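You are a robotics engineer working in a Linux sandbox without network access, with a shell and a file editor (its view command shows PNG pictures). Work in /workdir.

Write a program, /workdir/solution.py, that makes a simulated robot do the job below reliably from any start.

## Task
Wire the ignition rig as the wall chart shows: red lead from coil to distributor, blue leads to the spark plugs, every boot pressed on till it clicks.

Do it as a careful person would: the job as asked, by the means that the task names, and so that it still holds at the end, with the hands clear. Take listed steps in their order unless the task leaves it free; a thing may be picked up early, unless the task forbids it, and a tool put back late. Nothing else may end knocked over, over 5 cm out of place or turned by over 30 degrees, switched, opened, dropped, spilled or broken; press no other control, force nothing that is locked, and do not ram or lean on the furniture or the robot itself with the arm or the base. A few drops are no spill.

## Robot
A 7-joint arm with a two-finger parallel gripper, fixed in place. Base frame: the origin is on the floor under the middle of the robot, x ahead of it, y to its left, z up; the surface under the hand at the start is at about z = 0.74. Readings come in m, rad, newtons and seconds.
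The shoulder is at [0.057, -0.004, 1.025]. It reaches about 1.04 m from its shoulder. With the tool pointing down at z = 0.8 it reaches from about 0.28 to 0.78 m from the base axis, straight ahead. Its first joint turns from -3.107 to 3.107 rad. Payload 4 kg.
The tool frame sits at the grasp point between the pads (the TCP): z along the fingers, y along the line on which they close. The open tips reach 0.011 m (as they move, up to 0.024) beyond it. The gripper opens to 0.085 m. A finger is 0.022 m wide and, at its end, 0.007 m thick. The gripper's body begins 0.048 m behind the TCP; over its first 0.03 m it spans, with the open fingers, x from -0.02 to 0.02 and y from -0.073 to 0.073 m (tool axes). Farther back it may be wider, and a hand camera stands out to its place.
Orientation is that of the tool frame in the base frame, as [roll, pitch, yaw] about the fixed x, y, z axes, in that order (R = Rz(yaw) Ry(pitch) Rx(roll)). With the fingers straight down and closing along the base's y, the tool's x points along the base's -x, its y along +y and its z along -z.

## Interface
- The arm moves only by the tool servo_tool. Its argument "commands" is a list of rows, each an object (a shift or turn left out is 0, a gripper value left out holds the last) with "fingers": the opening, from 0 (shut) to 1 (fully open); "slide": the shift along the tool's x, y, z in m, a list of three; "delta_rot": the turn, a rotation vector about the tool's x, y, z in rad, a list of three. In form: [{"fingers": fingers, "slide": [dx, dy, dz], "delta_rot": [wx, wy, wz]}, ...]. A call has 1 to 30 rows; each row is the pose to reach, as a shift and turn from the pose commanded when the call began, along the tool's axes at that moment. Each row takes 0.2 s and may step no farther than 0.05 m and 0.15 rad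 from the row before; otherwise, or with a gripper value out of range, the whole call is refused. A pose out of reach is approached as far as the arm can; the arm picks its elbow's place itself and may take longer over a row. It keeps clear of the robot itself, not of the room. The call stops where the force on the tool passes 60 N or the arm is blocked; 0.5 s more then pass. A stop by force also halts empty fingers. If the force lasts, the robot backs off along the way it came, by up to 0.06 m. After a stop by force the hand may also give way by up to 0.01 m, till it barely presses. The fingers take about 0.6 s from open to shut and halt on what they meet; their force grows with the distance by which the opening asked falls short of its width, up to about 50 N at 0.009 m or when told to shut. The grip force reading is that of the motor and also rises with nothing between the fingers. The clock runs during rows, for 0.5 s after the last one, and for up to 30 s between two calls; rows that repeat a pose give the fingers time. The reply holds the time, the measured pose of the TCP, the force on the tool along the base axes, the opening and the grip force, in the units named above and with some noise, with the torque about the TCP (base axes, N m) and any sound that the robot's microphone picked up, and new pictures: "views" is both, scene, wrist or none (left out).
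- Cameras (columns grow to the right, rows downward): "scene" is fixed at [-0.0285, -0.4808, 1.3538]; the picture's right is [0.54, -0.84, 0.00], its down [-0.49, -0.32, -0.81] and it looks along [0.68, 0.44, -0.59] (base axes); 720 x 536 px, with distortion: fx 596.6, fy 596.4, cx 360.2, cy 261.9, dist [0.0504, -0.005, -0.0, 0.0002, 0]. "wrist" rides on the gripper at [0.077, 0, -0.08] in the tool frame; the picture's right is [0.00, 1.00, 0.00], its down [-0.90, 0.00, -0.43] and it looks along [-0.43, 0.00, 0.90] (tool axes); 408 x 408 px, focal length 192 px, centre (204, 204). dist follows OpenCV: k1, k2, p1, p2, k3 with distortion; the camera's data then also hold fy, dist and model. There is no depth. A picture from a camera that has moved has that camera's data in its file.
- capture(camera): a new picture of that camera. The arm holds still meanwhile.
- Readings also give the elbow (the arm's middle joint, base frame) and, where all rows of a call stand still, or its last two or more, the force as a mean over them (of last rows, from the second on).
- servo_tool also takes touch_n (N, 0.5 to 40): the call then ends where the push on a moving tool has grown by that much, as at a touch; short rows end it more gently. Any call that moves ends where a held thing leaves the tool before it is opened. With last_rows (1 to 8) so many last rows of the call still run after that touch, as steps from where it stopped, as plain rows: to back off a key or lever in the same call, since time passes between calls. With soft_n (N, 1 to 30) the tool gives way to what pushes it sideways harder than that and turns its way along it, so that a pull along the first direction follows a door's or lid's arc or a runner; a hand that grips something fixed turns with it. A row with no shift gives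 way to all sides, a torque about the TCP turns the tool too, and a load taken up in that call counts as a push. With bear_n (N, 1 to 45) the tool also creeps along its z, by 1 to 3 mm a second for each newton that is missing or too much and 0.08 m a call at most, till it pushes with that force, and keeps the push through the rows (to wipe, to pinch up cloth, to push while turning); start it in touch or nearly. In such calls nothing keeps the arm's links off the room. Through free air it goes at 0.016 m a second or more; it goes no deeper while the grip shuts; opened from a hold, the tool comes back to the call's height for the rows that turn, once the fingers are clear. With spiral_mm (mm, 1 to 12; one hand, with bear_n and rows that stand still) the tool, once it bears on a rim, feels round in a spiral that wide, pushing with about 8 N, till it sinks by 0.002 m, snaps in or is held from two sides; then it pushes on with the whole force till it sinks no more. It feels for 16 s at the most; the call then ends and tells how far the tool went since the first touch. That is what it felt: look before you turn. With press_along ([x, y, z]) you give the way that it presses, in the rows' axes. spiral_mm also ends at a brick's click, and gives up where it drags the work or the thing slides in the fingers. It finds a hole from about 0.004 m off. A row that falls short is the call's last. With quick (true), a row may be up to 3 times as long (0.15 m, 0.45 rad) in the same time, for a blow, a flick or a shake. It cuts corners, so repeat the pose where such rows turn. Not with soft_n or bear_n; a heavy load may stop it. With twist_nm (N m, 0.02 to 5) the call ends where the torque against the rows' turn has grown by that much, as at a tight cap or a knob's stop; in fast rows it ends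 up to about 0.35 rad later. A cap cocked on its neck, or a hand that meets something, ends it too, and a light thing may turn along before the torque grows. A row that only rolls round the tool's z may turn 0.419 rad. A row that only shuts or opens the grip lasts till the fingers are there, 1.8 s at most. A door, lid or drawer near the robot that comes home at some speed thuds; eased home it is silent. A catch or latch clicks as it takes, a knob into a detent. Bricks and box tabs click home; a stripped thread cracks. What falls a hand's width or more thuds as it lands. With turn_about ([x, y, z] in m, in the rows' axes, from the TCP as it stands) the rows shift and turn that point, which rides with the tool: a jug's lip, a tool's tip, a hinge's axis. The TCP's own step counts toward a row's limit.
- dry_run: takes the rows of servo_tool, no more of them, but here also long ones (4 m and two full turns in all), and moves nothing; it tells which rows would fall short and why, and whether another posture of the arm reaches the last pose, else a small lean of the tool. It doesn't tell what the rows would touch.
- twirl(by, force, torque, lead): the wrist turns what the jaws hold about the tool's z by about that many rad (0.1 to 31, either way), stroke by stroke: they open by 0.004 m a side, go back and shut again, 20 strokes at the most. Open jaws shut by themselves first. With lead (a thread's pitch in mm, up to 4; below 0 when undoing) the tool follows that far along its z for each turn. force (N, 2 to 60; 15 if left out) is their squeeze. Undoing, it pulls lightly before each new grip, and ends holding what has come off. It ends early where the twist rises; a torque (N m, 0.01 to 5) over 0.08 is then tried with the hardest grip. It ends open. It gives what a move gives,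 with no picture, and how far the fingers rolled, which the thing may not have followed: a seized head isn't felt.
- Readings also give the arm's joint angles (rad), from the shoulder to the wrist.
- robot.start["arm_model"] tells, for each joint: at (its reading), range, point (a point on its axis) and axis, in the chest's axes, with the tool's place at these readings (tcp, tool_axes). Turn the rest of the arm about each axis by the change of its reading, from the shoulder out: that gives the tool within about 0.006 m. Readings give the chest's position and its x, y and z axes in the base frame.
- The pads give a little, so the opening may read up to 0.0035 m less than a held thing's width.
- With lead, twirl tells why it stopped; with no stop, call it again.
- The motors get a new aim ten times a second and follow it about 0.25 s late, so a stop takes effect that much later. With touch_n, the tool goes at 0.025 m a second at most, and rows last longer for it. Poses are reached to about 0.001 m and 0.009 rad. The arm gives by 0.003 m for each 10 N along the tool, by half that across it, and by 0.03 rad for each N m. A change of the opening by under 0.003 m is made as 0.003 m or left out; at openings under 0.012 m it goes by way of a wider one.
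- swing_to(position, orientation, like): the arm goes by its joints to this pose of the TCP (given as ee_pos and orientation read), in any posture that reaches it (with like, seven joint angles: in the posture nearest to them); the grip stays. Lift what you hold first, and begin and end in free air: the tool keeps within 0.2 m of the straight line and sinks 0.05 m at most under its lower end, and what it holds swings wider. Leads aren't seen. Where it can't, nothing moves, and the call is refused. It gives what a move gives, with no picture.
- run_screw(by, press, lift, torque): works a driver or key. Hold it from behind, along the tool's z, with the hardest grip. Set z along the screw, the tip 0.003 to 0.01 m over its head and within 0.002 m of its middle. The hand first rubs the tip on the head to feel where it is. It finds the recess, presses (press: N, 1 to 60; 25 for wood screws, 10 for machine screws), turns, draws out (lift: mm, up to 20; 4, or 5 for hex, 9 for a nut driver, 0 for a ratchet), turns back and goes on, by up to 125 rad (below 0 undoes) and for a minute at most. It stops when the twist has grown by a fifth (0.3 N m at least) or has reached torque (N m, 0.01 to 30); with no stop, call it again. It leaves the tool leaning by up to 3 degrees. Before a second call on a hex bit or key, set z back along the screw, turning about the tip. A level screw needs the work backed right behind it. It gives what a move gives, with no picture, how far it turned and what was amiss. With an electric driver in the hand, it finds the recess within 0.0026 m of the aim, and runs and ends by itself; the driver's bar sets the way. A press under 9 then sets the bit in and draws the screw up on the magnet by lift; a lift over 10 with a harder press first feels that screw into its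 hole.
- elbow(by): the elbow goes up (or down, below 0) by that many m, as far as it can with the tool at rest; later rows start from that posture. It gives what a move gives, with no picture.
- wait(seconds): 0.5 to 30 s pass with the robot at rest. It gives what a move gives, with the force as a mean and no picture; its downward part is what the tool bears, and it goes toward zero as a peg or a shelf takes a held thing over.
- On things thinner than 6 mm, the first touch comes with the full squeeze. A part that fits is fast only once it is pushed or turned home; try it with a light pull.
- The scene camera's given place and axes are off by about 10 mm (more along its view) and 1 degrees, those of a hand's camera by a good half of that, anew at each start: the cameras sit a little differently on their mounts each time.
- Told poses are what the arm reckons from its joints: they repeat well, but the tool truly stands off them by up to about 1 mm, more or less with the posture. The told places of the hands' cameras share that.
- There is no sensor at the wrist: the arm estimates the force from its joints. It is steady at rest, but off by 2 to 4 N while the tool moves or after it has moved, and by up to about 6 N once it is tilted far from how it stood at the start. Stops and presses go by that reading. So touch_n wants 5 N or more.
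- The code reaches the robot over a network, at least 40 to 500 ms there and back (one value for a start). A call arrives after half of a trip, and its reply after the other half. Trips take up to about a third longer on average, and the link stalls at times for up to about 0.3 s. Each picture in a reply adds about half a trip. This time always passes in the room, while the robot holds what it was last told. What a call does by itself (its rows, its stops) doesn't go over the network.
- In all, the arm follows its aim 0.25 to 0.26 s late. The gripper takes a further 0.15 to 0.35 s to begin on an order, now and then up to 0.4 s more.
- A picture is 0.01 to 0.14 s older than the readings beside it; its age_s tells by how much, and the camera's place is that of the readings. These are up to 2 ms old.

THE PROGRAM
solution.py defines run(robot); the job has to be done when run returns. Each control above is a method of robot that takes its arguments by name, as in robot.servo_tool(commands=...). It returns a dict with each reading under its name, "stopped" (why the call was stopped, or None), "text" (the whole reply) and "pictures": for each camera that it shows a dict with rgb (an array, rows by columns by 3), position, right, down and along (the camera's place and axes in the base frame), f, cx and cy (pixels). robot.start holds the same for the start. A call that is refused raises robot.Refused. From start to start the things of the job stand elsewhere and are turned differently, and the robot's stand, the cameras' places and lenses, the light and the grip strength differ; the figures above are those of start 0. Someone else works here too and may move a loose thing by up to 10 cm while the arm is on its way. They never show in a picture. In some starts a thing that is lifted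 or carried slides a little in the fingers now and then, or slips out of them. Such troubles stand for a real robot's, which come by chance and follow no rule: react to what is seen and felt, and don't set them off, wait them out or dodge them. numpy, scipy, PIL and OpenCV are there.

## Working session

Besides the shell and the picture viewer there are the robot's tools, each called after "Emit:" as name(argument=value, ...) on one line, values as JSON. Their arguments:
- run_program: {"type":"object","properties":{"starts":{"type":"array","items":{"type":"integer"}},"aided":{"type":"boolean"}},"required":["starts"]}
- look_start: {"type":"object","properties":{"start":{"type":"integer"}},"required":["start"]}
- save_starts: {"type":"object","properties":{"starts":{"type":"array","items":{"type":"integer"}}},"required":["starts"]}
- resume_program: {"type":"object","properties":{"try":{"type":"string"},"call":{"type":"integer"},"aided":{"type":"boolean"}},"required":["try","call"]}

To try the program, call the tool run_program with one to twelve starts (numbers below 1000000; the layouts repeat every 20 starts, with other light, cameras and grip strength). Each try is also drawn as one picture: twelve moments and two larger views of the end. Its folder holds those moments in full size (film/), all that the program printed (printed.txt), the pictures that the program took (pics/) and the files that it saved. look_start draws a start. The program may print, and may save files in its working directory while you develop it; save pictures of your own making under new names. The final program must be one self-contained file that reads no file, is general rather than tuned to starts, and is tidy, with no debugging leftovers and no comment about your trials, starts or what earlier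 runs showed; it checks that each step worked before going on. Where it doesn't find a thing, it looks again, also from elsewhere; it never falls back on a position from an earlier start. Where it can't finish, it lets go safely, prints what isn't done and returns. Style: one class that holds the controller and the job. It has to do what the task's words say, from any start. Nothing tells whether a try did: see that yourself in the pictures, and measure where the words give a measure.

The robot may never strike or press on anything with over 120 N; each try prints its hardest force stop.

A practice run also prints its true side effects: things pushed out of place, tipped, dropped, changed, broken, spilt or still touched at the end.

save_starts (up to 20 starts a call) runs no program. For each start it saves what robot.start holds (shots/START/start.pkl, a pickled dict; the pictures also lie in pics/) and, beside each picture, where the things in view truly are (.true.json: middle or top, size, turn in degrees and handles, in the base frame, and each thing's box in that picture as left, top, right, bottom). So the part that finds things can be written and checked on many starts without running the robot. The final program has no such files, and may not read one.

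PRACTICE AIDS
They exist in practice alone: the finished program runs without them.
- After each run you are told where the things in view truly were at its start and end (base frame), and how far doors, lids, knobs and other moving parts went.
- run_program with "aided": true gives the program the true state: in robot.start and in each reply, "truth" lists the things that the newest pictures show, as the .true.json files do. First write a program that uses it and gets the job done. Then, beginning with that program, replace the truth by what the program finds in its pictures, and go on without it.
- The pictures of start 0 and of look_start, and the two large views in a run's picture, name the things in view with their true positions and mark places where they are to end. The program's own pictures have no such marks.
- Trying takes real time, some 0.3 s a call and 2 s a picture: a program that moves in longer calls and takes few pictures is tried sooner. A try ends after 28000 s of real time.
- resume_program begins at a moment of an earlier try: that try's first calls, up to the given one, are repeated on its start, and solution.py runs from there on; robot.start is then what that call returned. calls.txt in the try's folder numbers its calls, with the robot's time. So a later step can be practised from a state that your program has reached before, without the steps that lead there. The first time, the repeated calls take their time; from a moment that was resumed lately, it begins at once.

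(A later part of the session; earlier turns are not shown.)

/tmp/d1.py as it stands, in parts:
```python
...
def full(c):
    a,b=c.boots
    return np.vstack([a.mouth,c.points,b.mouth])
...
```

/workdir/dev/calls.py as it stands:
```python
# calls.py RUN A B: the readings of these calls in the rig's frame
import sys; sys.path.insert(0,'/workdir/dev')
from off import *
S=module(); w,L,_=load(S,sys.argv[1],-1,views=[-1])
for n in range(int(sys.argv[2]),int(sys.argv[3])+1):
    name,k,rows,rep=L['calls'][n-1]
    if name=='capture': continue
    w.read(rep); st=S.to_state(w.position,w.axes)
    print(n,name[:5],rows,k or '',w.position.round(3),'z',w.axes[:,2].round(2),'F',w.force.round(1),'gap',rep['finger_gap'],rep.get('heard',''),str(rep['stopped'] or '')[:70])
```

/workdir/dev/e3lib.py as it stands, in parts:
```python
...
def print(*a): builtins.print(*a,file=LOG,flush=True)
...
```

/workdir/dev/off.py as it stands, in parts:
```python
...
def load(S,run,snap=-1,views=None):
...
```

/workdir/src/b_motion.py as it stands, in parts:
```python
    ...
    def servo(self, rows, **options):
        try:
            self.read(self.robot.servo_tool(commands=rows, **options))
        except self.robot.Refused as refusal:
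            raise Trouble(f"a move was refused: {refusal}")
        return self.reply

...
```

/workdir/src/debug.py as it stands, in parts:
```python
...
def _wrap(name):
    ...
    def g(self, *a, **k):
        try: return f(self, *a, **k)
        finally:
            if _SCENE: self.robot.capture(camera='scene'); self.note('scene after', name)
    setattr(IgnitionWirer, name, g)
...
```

View /tmp/m.png

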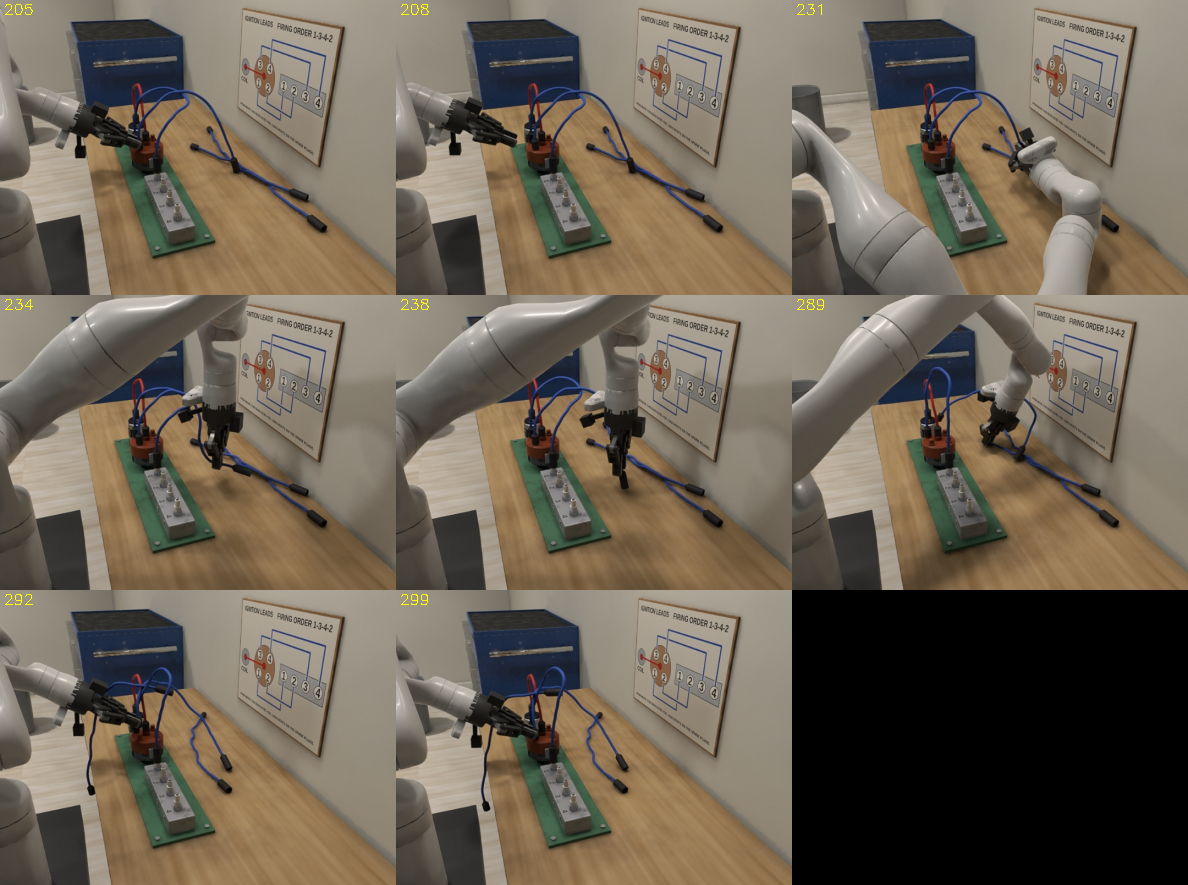

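View /workdir/runs/016_start31/film.png

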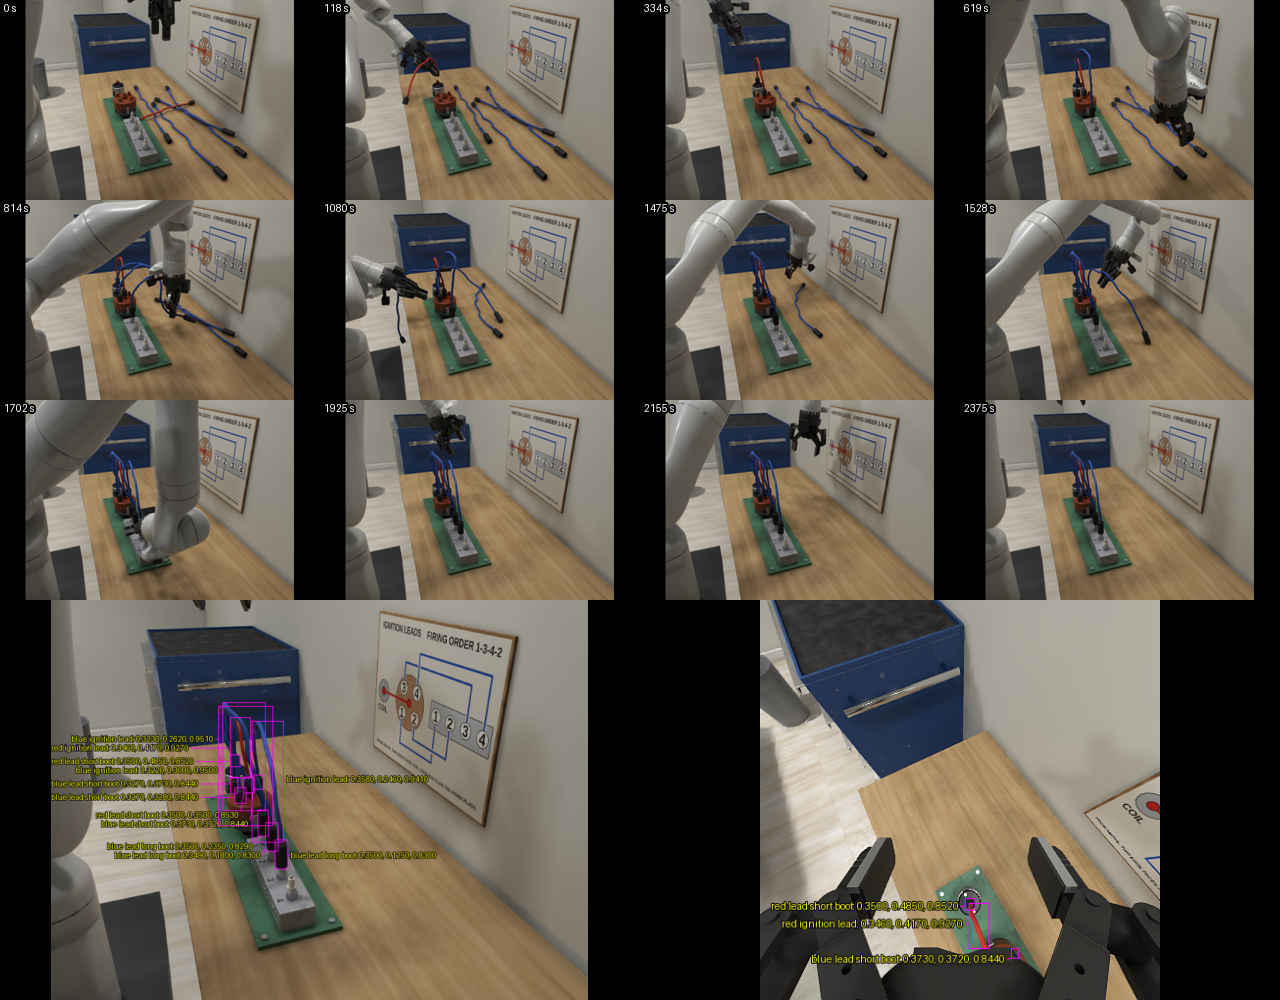

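```bash
cd /workdir; cat > dev/lg.py <<'E'
# lg.py RUN A B [width]: log lines between two calls
import sys,re
a,b=int(sys.argv[2]),int(sys.argv[3]); W=int(sys.argv[4]) if len(sys.argv)>4 else 250
for l in open('/workdir/runs/%s/log.txt'%sys.argv[1]):
    m=re.match(r'\[(\d+) t=\d+ cpu=\d+\] +(.*)',l)
    if m and a<=int(m[1])<=b and 'scene after' not in l: print(m[1],re.sub(r' +',' ',m[2]).replace('out of reach, approached as far as the arm can','OOR').replace('servo_tool ','')[:W])
E
python3 dev/lg.py 016_start28 171 182; echo; python3 dev/lg.py 016_start28 289 324; echo; python3 dev/lg.py 016_start31 159 168;  echo; python3 dev/lg.py 016_start27 684 688; python3 dev/lg.py 016_start29 450 455
```

```text
171 pressed plug 1 True [ 0.4 -0.7 1.1] [ 3.9 -3.9 17. ] 0.0184
176 route 1.44 0.0 1.0 [ 1.4 1.1 -0.4 1.8 1.2 1.6 -3. ] [ 2.3 0.4 0.6 1.9 0.6 1.1 -2.5] top 1.01
177 ! {'OOR': "row 3 (row 3: the arm would meet the robot's body; short by 0.012 m and 0.052 rad)"} [-0.2, -2.2, 1.5]
177 route 1.3 0.0 1.0 [ 1.9 0.8 0.3 2.1 1.1 1.1 -3.1] [ 2.2 0.3 0.5 1.9 0.6 1.2 -2.5] top 1.01
178 ! {'OOR': "row 1 (row 1: the arm would meet the robot's body; short by 0.004 m and 0.052 rad)"} [-0.9, -2.4, 1.6]
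178 route 1.2 0.0 1.0 [ 1.9 0.8 0.3 2.1 1.1 1.1 -3.1] [ 1.9 0.5 0.3 2.3 1.5 0.7 -2.5] top 0.9
179 ! {'OOR': "row 6 (row 6: the arm would meet the robot's body; short by 0.001 m and 0.07 rad)"} [-2.1, -3.8, 2.8]
179 route 1.09 0.0 1.0 [ 1.9 0.7 0.2 2.2 1.2 1. -2.8] [ 1.8 0.5 0.1 2.3 1.5 0.7 -2.5] top 0.9
182 route 1.96 0.0 1.0 [ 1.6 0.5 -0.1 2.3 1.5 0.8 -2.5] [ 0.6 0.4 -0.1 1.3 -0.1 1.4 -0.6] top 1.09

289 pressed tower 3 True [0.9 1.9 0.1] [ 3.6 2.5 10.9] 0.018
294 route 1.35 1.59 0.0 [ 0.8 1.2 0.4 0.6 -0.7 1.9 -0.8] [ 0.6 0.5 0.3 1.3 -0.6 1.5 -0.4] top 1.05
297 route 1.41 0.0 1.0 [ 0.7 0.6 0.5 1.3 -0.7 1.6 -0.4] [ 0.7 0.4 0.7 1.6 -0.7 1.6 -1. ] top 1.07
300 route 1.59 0.0 1.0 [ 0.5 0.3 0.5 1.6 -0.6 1.5 -1.1] [ 1.4 0.8 0.5 0.8 0. 1.7 -2. ] top 1.07
302 route 1.31 0.0 1.0 [ 1.4 0.8 0.5 0.8 0. 1.7 -2. ] [ 1.8 0.9 0.6 1. 0.2 1.4 -2.2] top 1.07
305 route 1.67 0.0 1.0 [ 1.7 0.9 0.5 1. 0.3 1.5 -2.2] [ 2.1 0.8 0.8 1.6 0.5 1. -2.9] top 0.97
306 ! {'OOR': "row 6 (row 6: the arm would meet the robot's body; short by 0.01 m and 0.052 rad)"} [-1.0, -1.5, 2.4]
307 route 1.54 0.0 1.0 [ 2. 0.7 0.6 1.7 0.7 1. -3.1] [ 2.1 0.8 0.7 1.6 0.5 1. -3. ] top 0.95
308 ! {'OOR': "row 1 (row 1: the arm would meet the robot's body; short by 0.014 m and 0.035 rad)"} [-0.6, -1.4, 2.4]
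309 route 1.31 0.0 1.0 [ 2. 0.7 0.6 1.7 0.7 1. -3.1] [ 1.8 0.4 0.3 2. 0.7 1. -2.1] top 0.96
310 ! {'OOR': "row 4 (row 4: the arm would meet the robot's body; short by 0.003 m and 0.157 rad)"} [-0.9, -1.9, 2.9]
311 route 1.25 0.0 1.0 [ 2. 0.7 0.6 1.7 0.7 1. -2.8] [ 1.9 0.4 0.4 2. 0.7 1. -2. ] top 0.96
312 ! {'OOR': "row 1 (row 1: the arm would meet the robot's body; short by 0.022 m and 0.0 rad)"} [-0.9, -2.0, 2.9]
313 leads [('red', 0.32, ['coil', 'centre tower']), ('blue', 0.53, ['tower 1', 'plug 1']), ('blue', 0.5, ['tower 2', 'plug 2']), ('blue', 0.59, ['tower 3', 0.27]), ('blue', 0.73, [0.72, 0.67])] 10
313 plan plug 3 [0.2265 0.1703 0.7462] [ 0.6487 0.2764 -0.7091] risk 0.39 grip 0.25 slant 60.0 side 1.0 depth 0.011 gap 0.036 e0 23.0 e1 [10.] spin [-13.] swing -30.0
313 choice [0.2265 0.1703 0.7462] [(-0.3, 0.0)]
313 route 2.54 0.0 1.0 [ 2. 0.7 0.6 1.7 0.7 1. -2.8] [-0. 0.7 -0.2 1.9 -0.7 0.6 -1. ] top 1.11
314 ! {'OOR': "row 1 (row 1: the arm would meet the robot's body; short by 0.023 m and 0.017 rad)"} [-1.0, -1.8, 2.7]
315 route 2.59 0.0 0.4 [ 2. 0.7 0.6 1.7 0.7 1. -2.8] [ 0.3 0.7 0.4 1.9 -1.1 0.8 -0.6] top 1.11
316 ! {'OOR': "row 1 (row 1: the arm would meet the robot's body; short by 0.014 m and 0.052 rad)"} [-1.0, -1.8, 2.7]
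317 route 2.31 0.0 0.6 [ 2. 0.7 0.6 1.7 0.7 1. -2.8] [ 0.6 0.6 0.2 2. -0.1 0.5 -0.1] top 1.12
318 ! {'OOR': "row 1 (row 1: the arm would meet the robot's body; short by 0.019 m and 0.052 rad)"} [-1.0, -1.8, 2.7]
319 route 2.19 0.0 1.0 [ 2. 0.7 0.6 1.7 0.7 1. -2.8] [ 0.5 0.6 0.1 2. 0. 0.5 -0.2] top 1.09
320 ! {'OOR': "row 1 (row 1: the arm would meet the robot's body; short by 0.009 m and 0.052 rad)"} [-1.0, -1.9, 2.7]
321 refit 0.27 there -0.13 moved 0.1 turned 0.2 doubt 0.55
321 TROUBLE the boot is not where it was
322 route 1.22 0.0 1.0 [ 2. 0.7 0.6 1.7 0.7 1. -2.8] [ 1.9 0.7 0.5 1.1 0.5 1.6 -2.5] top 1.05
324 route 1.41 0.0 1.0 [ 1.9 0.7 0.5 1.1 0.5 1.6 -2.5] [ 1.6 0.3 0.5 1.6 0.1 1.1 -2.4] top 1.05

159 pressed plug 1 True [0.4 0. 0.5] [ 4.6 -3.2 21.3] 0.0175
164 route 2.82 0.0 1.0 [ 0.3 0.6 0.5 2.2 -1.1 1.1 -0.3] [-0.7 -1.4 -0.9 1.8 -0.8 1.4 -1.3] top 1.18
165 ! {'OOR': "row 18 (row 18: the arm would meet the robot's body; short by 0.033 m and 0.07 rad)"} [0.2, -0.1, 1.2]
165 route 3.65 0.0 1.0 [-1.5 -0. -2.9 1.7 0.7 1.3 -2.6] [-1.1 -0.4 -2.7 1.8 0.7 1.2 -2.9] top 1.2
166 ! {'OOR': "row 5 (row 5: the arm would meet the robot's body; short by 0.021 m and 0.035 rad)"} [-0.3, 1.1, 2.2]
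166 UNWIND [-1.1 -0. -2.7 2. 0.9 1.2 -3. ]
166 route 2.59 0.0 1.0 [-1.1 -0. -2.7 2. 0.9 1.2 -3. ] [ 0.2 0.4 -1.2 1.6 0.9 0.7 -0.7] top 1.16

684 leads [('red', 0.42, ['coil', 'centre tower']), ('blue', 0.55, ['tower 1', 'plug 1']), ('blue', 0.61, ['tower 2', 'plug 2']), ('blue', 0.61, ['tower 3', 'plug 3']), ('blue', 0.67, ['tower 4', 0.44])] 10
684 plan plug 4 [0.2985 0.0574 0.7474] [ 0.6565 0.5108 -0.555 ] risk 0.36 grip 0.36 slant 70.0 side 1.0 depth 0.011 gap 0.036 e0 38.0 e1 [20.] spin [-18.] swing -11.0
684 choice [0.2985 0.0574 0.7474] [(-0.3, 0.0)]
684 route 2.22 0.0 1.0 [ 1.2 0.3 -0.2 1.9 0.6 1.2 -1.3] [-1.2 0.7 -0.7 2.2 -0.2 0.7 -0.3] top 0.98
686 ! {'OOR': "row 2 (row 2: the arm would meet the robot's body; short by 0.004 m and 0.052 rad)"} [-1.3, 1.0, -0.9]
686 route 1.76 0.0 1.0 [-0.5 -0.1 -0.6 2.5 -1. 0.6 0.2] [-1.1 0.7 -0.6 2.2 -0.3 0.7 -0.2] top 0.95
688 route 1.06 0.0 1.0 [-0.7 0.6 -0.1 2.2 -0.7 0.9 0.2] [-0.1 0.8 0. 1.7 -0.3 1.3 -0.6] top 0.85
452 route 1.72 0.64 0.0 [-0.3 1.2 0.3 0.5 -0.7 1.8 -0.9] [-0.1 0.8 0.8 0.7 -0.9 1.8 -1.6] top 1.07
453 ! {'OOR': 'row 3 (row 3: joint 4 at its end (1 is at the shoulder); short by 0.013 m and 0.035 rad)'} [1.3, 0.7, 1.6]
453 route 1.43 0.0 1.0 [-0.2 1.3 0.4 0.1 -0.7 1.9 -1.1] [-0.2 0.8 0.5 0.7 -0.7 1.7 -1.6] top 1.07
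```

```bash
cd /workdir; cat > /tmp/oor.py <<'E'
import pickle,glob,numpy as np
from scipy.spatial.transform import Rotation as R
np.set_printoptions(precision=2,suppress=True,linewidth=200)
for f in sorted(glob.glob('/workdir/runs/01[0-6]*/log.pkl')):
    L=pickle.load(open(f,'rb'))
    for i,(n,k,rows,rep) in enumerate(L['calls']):
        t=[v for a,v in rep.items() if 'reach' in a]
        if t and n=='servo_tool' and 'body' in str(t):
            A=R.from_euler('xyz',rep['orientation']).as_matrix(); p=np.array(rep['ee_pos'])
            print(f.split('/')[-2],i+1,'tcp',p,'r',np.hypot(*p[:2]).round(2),'cam',p+A@[0.083,0,-0.093],'wrist',p-0.31*A[:,2],'elb',np.array(rep['elbow']),'q',np.array(rep['joint angles']).round(1))
E
python3 /tmp/oor.py; python3 -c "
import pickle
L=pickle.load(open('/workdir/runs/016_start28/log.pkl','rb')); print(L['start']['arm_model']['point'], L['start']['arm_model']['range'], L['start']['chest position']); print(L['start']['pictures']['scene']['position'])"
```

```text
016_start27 686 tcp [0.3  0.16 0.94] r 0.34 cam [0.35 0.07 1.03] wrist [0.21 0.02 1.21] elb [0.   0.03 1.44] q [-0.5 -0.1 -0.6  2.5 -1.   0.6  0.2]
016_start28 177 tcp [0.28 0.32 0.89] r 0.43 cam [0.22 0.31 1.  ] wrist [-0.    0.37  1.  ] elb [-0.05  0.3   1.3 ] q [ 1.9  0.8  0.3  2.1  1.1  1.1 -3.1]
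016_start28 178 tcp [0.28 0.32 0.89] r 0.43 cam [0.22 0.31 1.  ] wrist [-0.    0.37  1.  ] elb [-0.05  0.3   1.3 ] q [ 1.9  0.8  0.3  2.1  1.1  1.1 -3.1]
016_start28 179 tcp [0.27 0.34 0.89] r 0.43 cam [0.23 0.33 1.01] wrist [0.   0.33 1.05] elb [-0.02  0.25  1.35] q [ 1.9  0.7  0.2  2.2  1.2  1.  -2.8]
016_start28 306 tcp [0.25 0.49 0.95] r 0.55 cam [0.21 0.42 1.04] wrist [0.01 0.49 1.14] elb [-0.06  0.26  1.34] q [ 2.   0.7  0.6  1.7  0.7  1.  -3.1]
016_start28 308 tcp [0.25 0.49 0.95] r 0.55 cam [0.21 0.42 1.04] wrist [0.01 0.49 1.14] elb [-0.06  0.26  1.34] q [ 2.   0.7  0.6  1.7  0.7  1.  -3.1]
016_start28 310 tcp [0.25 0.47 0.95] r 0.54 cam [0.22 0.42 1.06] wrist [0.02 0.48 1.15] elb [-0.05  0.25  1.35] q [ 2.   0.7  0.6  1.7  0.7  1.  -2.8]
016_start28 312 tcp [0.25 0.47 0.95] r 0.54 cam [0.22 0.42 1.06] wrist [0.02 0.48 1.15] elb [-0.05  0.25  1.35] q [ 2.   0.7  0.6  1.7  0.7  1.  -2.8]
016_start28 314 tcp [0.25 0.47 0.95] r 0.54 cam [0.22 0.42 1.06] wrist [0.02 0.48 1.15] elb [-0.05  0.25  1.35] q [ 2.   0.7  0.6  1.7  0.7  1.  -2.8]
016_start28 316 tcp [0.25 0.47 0.95] r 0.54 cam [0.22 0.42 1.06] wrist [0.02 0.48 1.15] elb [-0.05  0.25  1.35] q [ 2.   0.7  0.6  1.7  0.7  1.  -2.8]
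016_start28 318 tcp [0.25 0.47 0.95] r 0.54 cam [0.22 0.42 1.06] wrist [0.02 0.48 1.15] elb [-0.05  0.25  1.35] q [ 2.   0.7  0.6  1.7  0.7  1.  -2.8]
016_start28 320 tcp [0.25 0.47 0.95] r 0.54 cam [0.22 0.42 1.06] wrist [0.02 0.48 1.15] elb [-0.05  0.25  1.35] q [ 2.   0.7  0.6  1.7  0.7  1.  -2.8]
016_start31 165 tcp [0.26 0.35 1.17] r 0.44 cam [0.23 0.27 1.27] wrist [0.06 0.32 1.41] elb [0.04 0.01 1.45] q [-1.5 -0.  -2.9  1.7  0.7  1.3 -2.6]
016_start31 166 tcp [0.25 0.34 1.12] r 0.42 cam [0.21 0.25 1.21] wrist [0.01 0.29 1.32] elb [0.04 0.01 1.45] q [-1.1 -0.  -2.7  2.   0.9  1.2 -3. ]
[[0.06, 0.0, -0.1284], [0.0643, -0.0032, 0.0], [0.0765, 0.0025, 0.21], [0.0784, 0.0158, 0.4201], [0.196, 0.1879, 0.4137], [0.2583, 0.2735, 0.4105], [0.2582, 0.2737, 0.243]] [[-3.05433, 3.05433], [-2.19911, 2.19911], [-3.05433, 3.05433], [0.03491, 2.53073], [-3.05433, 3.05433], [-2.04204, 2.04204], [-3.05433, 3.05433]] [-0.0, -0.0, 1.0247]
[ 0.1818 -0.2575  1.3625]
```

```bash
cd /workdir; cat > /tmp/elb.py <<'E'
import pickle,glob,numpy as np,cv2
from scipy.spatial.transform import Rotation as R
im=np.full((700,1000,3),255,np.uint8)
P=lambda p,o:(int(o+p[0]*500),int(350-p[1]*500))
for o in (250,700):
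    cv2.line(im,(o,0),(o,700),(200,200,200)); cv2.line(im,(0,350),(1000,350),(200,200,200))
    for t in np.arange(-.4,.5,.1): cv2.circle(im,P((t,0),o),2,(0,0,0),-1); cv2.circle(im,P((0,t),o),2,(0,0,0),-1)
bad=[]
for f in sorted(glob.glob('/workdir/runs/0*/log.pkl')):
    try: L=pickle.load(open(f,'rb'))
    except Exception as e: continue
    for i,c in enumerate(L.get('calls',[])):
        rep=c[-1]
        if 'elbow' not in rep: continue
        t=[v for a,v in rep.items() if 'reach' in a]
        A=R.from_euler('xyz',rep['orientation']).as_matrix(); p=np.array(rep['ee_pos']); w=p-0.31*A[:,2]; e=rep['elbow']
        if t and 'body' in str(t): bad.append((e,w))
        cv2.circle(im,P(e,250),1,(255,0,0) if e[2]>1.2 else (0,160,0),-1); cv2.circle(im,P(w,700),1,(255,0,0),-1)
for e,w in bad: cv2.circle(im,P(e,250),4,(0,0,255),1); cv2.circle(im,P(w,700),4,(0,0,255),1)
cv2.imwrite('/tmp/m.png',im)
E
python3 /tmp/elb.py
```

```text
Traceback (most recent call last):
  File "/tmp/elb.py", line 12, in <module>
    for i,c in enumerate(L.get('calls',[])):
                         ^^^^^
AttributeError: 'list' object has no attribute 'get'
```

View /tmp/m.png

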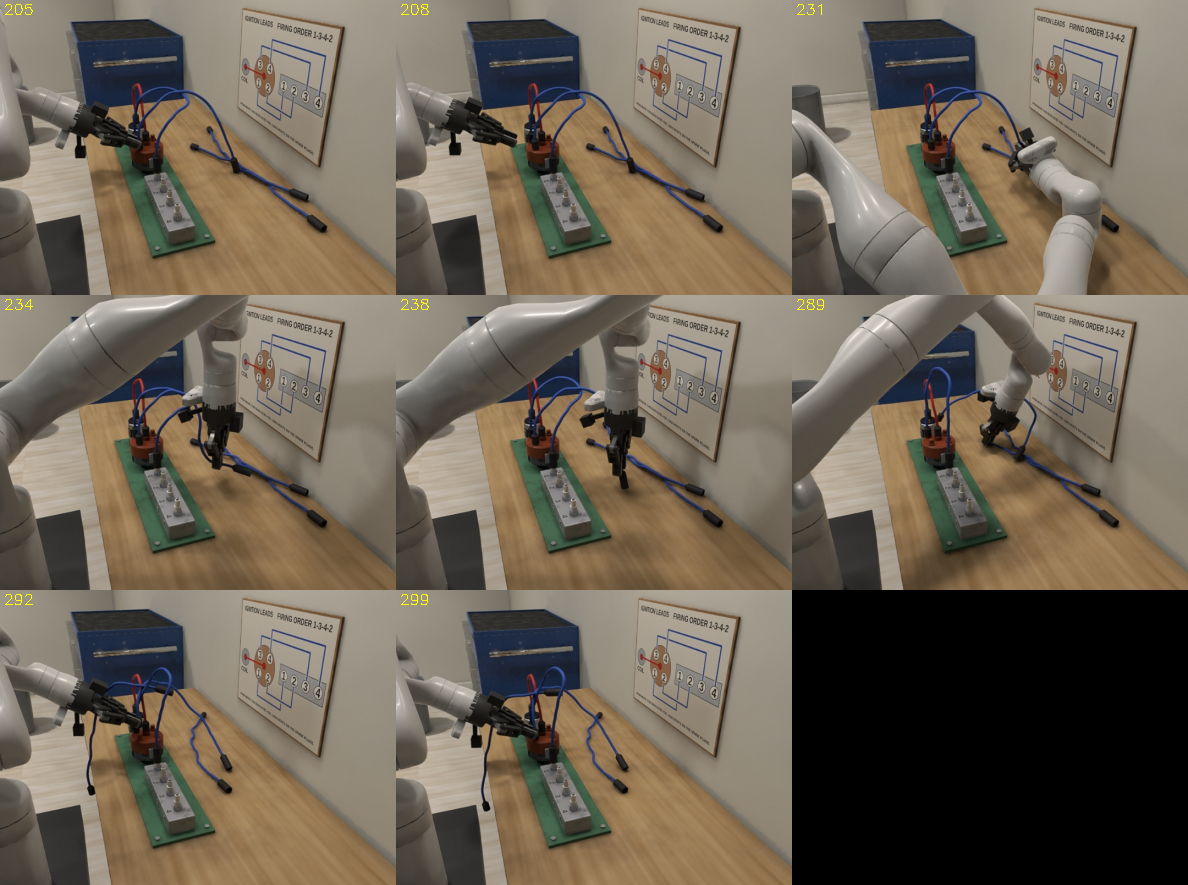

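```bash
cd /workdir; sed -i "s/runs\/0\*\/log/runs\/01*\/log/" /tmp/elb.py; python3 /tmp/elb.py
```

```text
(no output)
```

View /tmp/m.png

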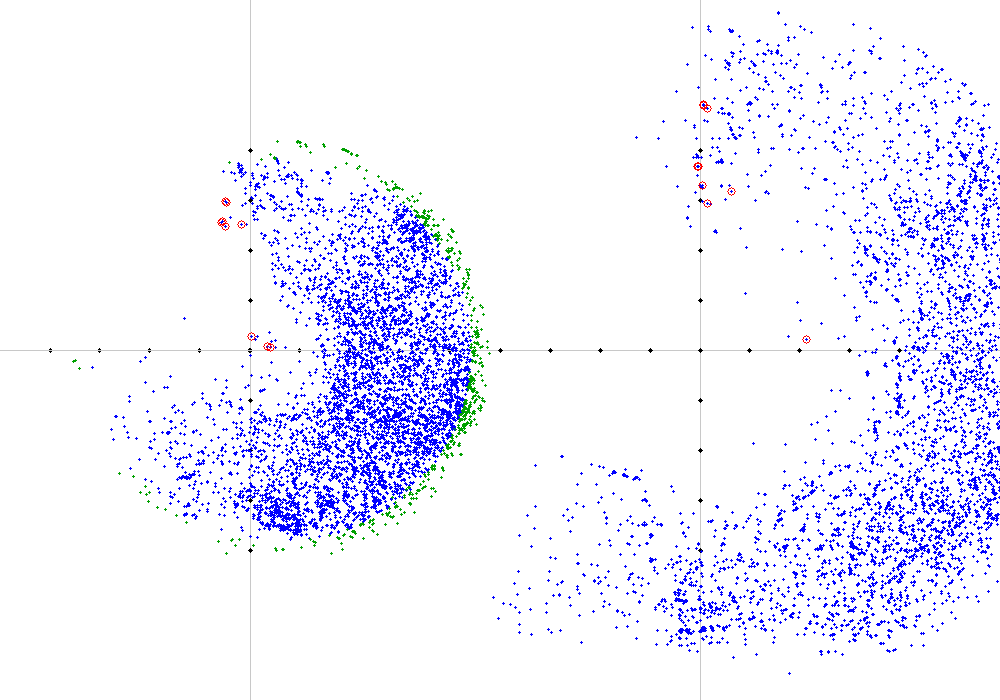

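```bash
cd /workdir; for x in "27 172 186" "27 498 511" "29 56 69" "29 366 380" "30 40 83"; do set -- $x; echo "== $1"; python3 dev/lg.py 016_start$1 $2 $3 260 | grep -v route; done; python3 dev/calls.py 016_start27 178 186; python3 dev/calls.py 016_start27 504 511;  python3 dev/calls.py 016_start29 62 69; python3 dev/calls.py 016_start29 373 380; python3 dev/calls.py 016_start30 48 55
```

```text
== 27
175 refit 0.61 there 0.59 moved 0.3 turned 0.9 doubt 0.25
175 plan tower 1 [-0.3071 0.1331 0.7494] [-0.9987 0.0519 0.0015] risk 0.67 grip 0.67 slant 60.0 side 1.0 depth 0.0075 gap 0.036 e0 177.0 e1 [-130.] spin [53.] swing 33.0
178 refit 0.63 there 0.59 moved 0.3 turned 1.4 doubt 0.24
180 at boot [ 0.2 0.2 -0.1] [-0.4 -0.7 -1.8] [ 0.7 1. -0.2 1.3 -0.4 0.5 1.1]
181 closed 0.0175 56.2 [-0.5 -0.9 -1.7]
183 ! {'stopped': 'stopped in row 3: the held thing left the tool; the commanded pose is now the measured one'} [-0.2, 1.1, -1.0]
184 TROUBLE the lead is not between the fingers
== 27
501 refit 0.67 there 0.59 moved 1.1 turned 1.9 doubt 0.25
501 plan tower 3 [-0.3173 0.1206 0.7498] [-0.9983 -0.0581 0.01 ] risk 2.14 grip 1.2 slant 34.0 side 1.0 depth 0.005 gap 0.036 e0 173.0 e1 [100.] spin [-73.] swing 30.0
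504 refit 0.74 there 0.59 moved 0.8 turned 0.7 doubt 0.23
506 at boot [-0.1 0.5 0.5] [-2.8 -0.4 0.2] [ 0.5 1.2 -0.2 1.4 -1.4 0.8 2.2]
507 closed 0.0183 56.5 [-3.7 -1.9 0.3]
509 ! {'stopped': 'stopped in row 2: the held thing left the tool; the commanded pose is now the measured one'} [0.1, 1.4, -0.8]
510 TROUBLE the lead is not between the fingers
== 29
59 refit 0.59 there 0.59 moved 0.6 turned 0.6 doubt 0.28
59 plan coil [0.2801 0.2386 0.749 ] [ 0.9992 -0.0407 -0.0001] risk 1.4 grip 1.16 slant 70.0 side -1.0 depth 0.0075 gap 0.036 e0 -2.0 e1 [-110.] spin [-108.] swing -119.0
62 refit 0.57 there 0.54 moved 0.4 turned 1.0 doubt 0.2
64 at boot [ 0.9 -0.1 -0.7] [-0.2 -1.6 -1.2] [-0.5 1.2 -0. 0.8 0.4 1.3 1.1]
65 closed 0.0178 42.5 [-0.4 -1.3 -0.8]
67 ! {'stopped': 'stopped in row 2: the held thing left the tool; the commanded pose is now the measured one'} [-0.5, -0.7, -1.4]
68 TROUBLE the lead is not between the fingers
== 29
366 seat tower 1 -0.4684339796395151 0.30903821919700614 [-0.0005 0.0004 0.0003]
366 leads [('red', 0.35, ['coil', 'centre tower']), ('blue', 0.45, ['tower 1', 'plug 1']), ('blue', 0.51, ['tower 2', 'plug 2']), ('blue', 0.72, [0.64, 0.45]), ('blue', 0.67, [0.52, 0.38])] 10
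366 plan tower 3 [-0.1972 0.207 0.7497] [-0.9856 0.0174 -0.1684] risk 7.84 grip 5.59 slant 34.0 side 1.0 depth 0.005 gap 0.036 e0 -161.0 e1 [60.] spin [-139.] swing 29.0
366 plan tower 3 [-0.1837 0.2284 0.7547] [-0.8935 0.4491 0.0022] risk 5.74 grip 4.42 slant 34.0 side 1.0 depth 0.005 gap 0.028 e0 123.0 e1 [60.] spin [-63.] swing 29.0
366 choice [-0.1837 0.2284 0.7547] [(5.3, 2.7), (3.9, 0.0)]
366 move? gain 4.35 before 5.45 blue [0.2857 0.0902 0.7496] overhang 0.0 risk 0.63 gap 0.036 slant 60.0 depth 0.0075 to [0.56 0.11] [0.0646 0.1779]
366 relocate
371 refit 0.67 there 0.59 moved 1.4 turned 2.0 doubt 0.32
373 refit 0.72 there 0.59 moved 0.3 turned 0.5 doubt 0.26
375 at boot [-0.6 -0.5 -0.6] [ 0.6 -0.8 -1.5] [-0.1 1. 0.4 1.4 0.1 1. -2.1]
376 closed 0.0178 42.7 [ 0.7 -1. -1.1]
378 ! {'stopped': 'stopped in row 3: the held thing left the tool; the commanded pose is now the measured one'} [-0.6, 0.4, -2.6]
379 TROUBLE the lead is not between the fingers
== 30
42 leads [('blue', 0.8, [0.78, 0.75]), ('blue', 0.77, [0.77, 0.42]), ('blue', 0.77, [0.65, 0.76]), ('red', 0.75, [0.66, 0.6]), ('blue', 0.74, [0.78, 0.42])] 10
42 plan coil [0.108 0.2598 0.749 ] [0.9999 0.0155 0.0001] risk 1.56 grip 1.54 slant 60.0 side -1.0 depth 0.005 gap 0.036 e0 -9.0 e1 [-120.] spin [-111.] swing -87.0
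42 plan coil [-0.2277 0.2806 0.7505] [-0.9973 0.0289 0.0674] risk inf grip inf slant 28.0 side 1.0 depth 0.005 gap 0.036 e0 178.0 e1 [] spin [] swing 46.0
42 choice [0.108 0.2598 0.749 ] [(0.9, 0.0), (inf, 0.0)]
46 refit 0.74 there 0.59 moved 0.8 turned 4.9 doubt 0.25
46 plan coil [0.1087 0.2595 0.749 ] [ 0.9996 -0.0282 0.0004] risk 1.75 grip 1.73 slant 60.0 side -1.0 depth 0.005 gap 0.036 e0 -12.0 e1 [-120.] spin [-108.] swing -87.0
48 refit 0.63 there 0.52 moved 0.5 turned 2.1 doubt 0.2
50 at boot [ 0.4 0.1 -0.4] [ 1.2 0.8 -0.6] [-0.2 1.2 0.3 1. 0.3 1.2 0.9]
51 closed 0.0185 47.7 [ 1.3 0.6 -0.4]
53 ! {'stopped': 'stopped in row 7: the held thing left the tool; the commanded pose is now the measured one', 'heard': 'thud'} [-1.5, -2.6, 0.4]
54 TROUBLE the lead is not between the fingers
71 leads [('blue', 0.8, [0.68, 0.67]), ('red', 0.77, [0.57, 0.47]), ('blue', 0.77, [0.65, 0.29]), ('blue', 0.73, [0.63, 0.79]), ('blue', 0.57, [0.4, 0.38])] 10
71 plan coil [-0.2614 0.289 0.749 ] [-0.945 0.3248 -0.0377] risk 1.69 grip 1.64 slant 34.0 side 1.0 depth 0.005 gap 0.036 e0 171.0 e1 [-100.] spin [89.] swing 58.0
71 plan coil [0.0566 0.1866 0.7498] [ 0.9683 -0.2241 -0.1099] risk 3.23 grip 3.23 slant 60.0 side -1.0 depth 0.005 gap 0.036 e0 -13.0 e1 [-120.] spin [-107.] swing -65.0
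71 choice [-0.2614 0.289 0.749 ] [(1.0, 0.0), (2.5, 0.0)]
75 refit 0.71 there 0.56 moved 1.0 turned 2.3 doubt 0.3
75 plan coil [-0.2621 0.2893 0.749 ] [-0.9484 0.317 0.0001] risk 1.76 grip 1.71 slant 34.0 side 1.0 depth 0.005 gap 0.036 e0 172.0 e1 [-100.] spin [88.] swing 58.0
79 refit 0.54 there 0.57 moved 0.1 turned 0.3 doubt 0.28
81 ! {'stopped': "stopped in row 4: the force on the tool changed by as much as was asked; the commanded pose now lies on the row's line, as far along as the tool got"} [-1.8, -2.5, 2.8]
81 at boot [ 0.5 -19.1 9. ] [3. 0.5 2.8] [-0.5 1.2 -0.4 1.3 1.6 -0.4 -0.6]
82 TROUBLE something is under the fingers
179 servo 5  [-0.283  0.133  0.776] z [-0.48  0.02 -0.88] F [-1.5 -2.5  1.5] gap 0.0363  
180 servo 4 {'touch_n': 8} [-0.285  0.132  0.768] z [-0.48  0.02 -0.88] F [-0.4 -0.7 -1.8] gap 0.0363  
181 servo 1  [-0.285  0.132  0.768] z [-0.48  0.02 -0.87] F [-0.5 -0.9 -1.7] gap 0.0175  
183 servo 17 {'touch_n': 12} [-0.284  0.131  0.81 ] z [-0.47  0.02 -0.88] F [-1.1 -0.2 -1. ] gap 0.0  stopped in row 3: the held thing left the tool; the commanded pose is 
185 servo 1  [-0.284  0.131  0.81 ] z [-0.47  0.02 -0.88] F [-1.1 -0.  -0.8] gap 0.0289  
186 servo 6  [-0.272  0.131  0.858] z [-0.47  0.02 -0.88] F [-2.6 -1.1  0.6] gap 0.0289  
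505 servo 5  [-0.287  0.126  0.774] z [-0.83 -0.14 -0.54] F [-0.9 -0.5  1.5] gap 0.0359  
506 servo 4 {'touch_n': 8} [-0.291  0.126  0.767] z [-0.83 -0.14 -0.54] F [-2.8 -0.4  0.2] gap 0.0359  
507 servo 1  [-0.291  0.125  0.767] z [-0.83 -0.15 -0.54] F [-3.7 -1.9  0.3] gap 0.0183  
509 servo 14 {'touch_n': 12} [-0.29   0.125  0.79 ] z [-0.83 -0.15 -0.54] F [-1.4  0.1 -0.8] gap 0.0  stopped in row 2: the held thing left the tool; the commanded pose is 
511 servo 1  [-0.29   0.125  0.789] z [-0.83 -0.15 -0.54] F [-1.1 -0.3 -1.1] gap 0.0289  
63 servo 5  [0.26  0.24  0.775] z [ 0.34 -0.01 -0.94] F [ 0.4 -0.9 -1.4] gap 0.0355  
64 servo 4 {'touch_n': 8} [0.262 0.239 0.767] z [ 0.34 -0.01 -0.94] F [-0.2 -1.6 -1.2] gap 0.0355  
65 servo 1  [0.261 0.24  0.768] z [ 0.35 -0.02 -0.94] F [-0.4 -1.3 -0.8] gap 0.0178  
67 servo 22 {'touch_n': 12} [0.26  0.239 0.792] z [ 0.35 -0.02 -0.94] F [ 0.8  0.1 -1.4] gap 0.0  stopped in row 2: the held thing left the tool; the commanded pose is 
69 servo 1  [0.26  0.239 0.792] z [ 0.35 -0.02 -0.94] F [ 0.5 -0.1 -1.6] gap 0.0289  
374 servo 5  [0.251 0.094 0.775] z [ 0.5  -0.06 -0.87] F [ 0.1 -1.7 -1.1] gap 0.0359  
375 servo 4 {'touch_n': 8} [0.253 0.093 0.767] z [ 0.5  -0.06 -0.87] F [ 0.6 -0.8 -1.5] gap 0.0359  
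376 servo 1  [0.253 0.093 0.767] z [ 0.5  -0.06 -0.87] F [ 0.7 -1.  -1.1] gap 0.0178  
378 servo 15 {'touch_n': 12} [0.254 0.093 0.809] z [ 0.5  -0.06 -0.87] F [ 0.1 -0.7 -2.6] gap 0.0  stopped in row 3: the held thing left the tool; the commanded pose is 
380 servo 1  [0.254 0.093 0.809] z [ 0.5  -0.06 -0.87] F [ 0.  -0.5 -2.7] gap 0.0289  
49 servo 5  [0.083 0.256 0.777] z [ 0.51  0.13 -0.85] F [ 1.7  1.  -0.4] gap 0.0355  
50 servo 4 {'touch_n': 8} [0.086 0.257 0.769] z [ 0.51  0.13 -0.85] F [ 1.2  0.8 -0.6] gap 0.0355  
51 servo 1  [0.086 0.257 0.77 ] z [ 0.51  0.13 -0.85] F [ 1.3  0.6 -0.4] gap 0.0185  
53 servo 21 {'touch_n': 12} [0.011 0.185 0.861] z [ 0.5   0.14 -0.85] F [2.9 0.8 0.4] gap 0.0 thud stopped in row 7: the held thing left the tool; the commanded pose is 
55 servo 1  [0.011 0.185 0.861] z [ 0.5   0.14 -0.85] F [2.9 0.8 0.4] gap 0.0288  
```

```bash
cd /workdir; cat dev/views.py | head -30; python3 dev/views.py 016_start31 256; python3 dev/lg.py 016_start31 256 292 200 | grep -v route
```

```text
# views.py RUN CALL [first count scale]: overlays of the snapshot nearest to a call
import sys; sys.path.insert(0,'/workdir/dev')
from off import *
S=module(); run=sys.argv[1]; k=snap_at(run,int(sys.argv[2]))
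a,n,sc=(list(map(int,sys.argv[3:]))+[0,9,1][len(sys.argv)-3:])
w,L,pics=load(S,run,k); print(L['snaps'][k]['tag'],L['snaps'][k]['call'],len(w.views))
mont([overlay(S,w,v,sc) for v in w.views[a:][:n]],3 if sc==1 else 2)
survey 256 6
256 seat tower 2 -1.841377574033564 -0.7626549666884018 [0.0011 0.001 0.0021]
256 leads [('red', 0.48, ['coil', 'centre tower']), ('blue', 0.52, ['tower 1', 'plug 1']), ('blue', 0.82, [0.8, 0.53]), ('blue', 0.79, [0.89, 0.87]), ('blue', 0.51, [0.42, 0.87])] 10
260 leads [('red', 0.48, ['coil', 'centre tower']), ('blue', 0.52, ['tower 1', 'plug 1']), ('blue', 0.82, [0.81, 0.52]), ('blue', 0.82, [0.87, 0.79]), ('blue', 0.45, [0.38, 0.81])] 10
273 leads [('red', 0.52, ['coil', 'centre tower']), ('blue', 0.48, ['tower 1', 'plug 1']), ('blue', 0.82, [0.87, 0.56]), ('blue', 0.81, [0.69, 0.91])] 8
278 leads [('red', 0.51, ['coil', 'centre tower']), ('blue', 0.48, ['tower 1', 'plug 1']), ('blue', 0.83, [0.89, 0.51]), ('blue', 0.82, [0.73, 0.93])] 8
278 plan tower 2 [-0.2774 0.2609 0.749 ] [-0.9946 0.1042 0. ] risk 0.89 grip 0.89 slant 50.0 side 1.0 depth 0.005 gap 0.036 e0 -176.0 e1 [-90.] spin [86.] swing 51.0
278 plan tower 2 [-0.1668 0.1617 0.749 ] [-0.8823 -0.4707 -0.0022] risk 0.68 grip 0.68 slant 60.0 side 1.0 depth 0.0075 gap 0.036 e0 -152.0 e1 [-100.] spin [52.] swing 30.0
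278 choice [-0.1668 0.1617 0.749 ] [(0.2, 4.0), (-0.0, 0.0)]
282 refit 0.64 there 0.59 moved 0.6 turned 2.0 doubt 0.25
282 plan tower 2 [-0.1667 0.1616 0.7491] [-0.8855 -0.4642 -0.02 ] risk 0.66 grip 0.66 slant 60.0 side 1.0 depth 0.0075 gap 0.036 e0 -152.0 e1 [-100.] spin [52.] swing 30.0
285 refit 0.81 there 0.59 moved 0.3 turned 1.4 doubt 0.25
287 at boot [0.2 0.4 0.3] [ 1. -0.8 1. ] [ 0.4 1.1 -0.2 1.2 -0.4 0.9 1.8]
288 closed 0.0175 54.9 [ 1. -0.8 1.1]
```

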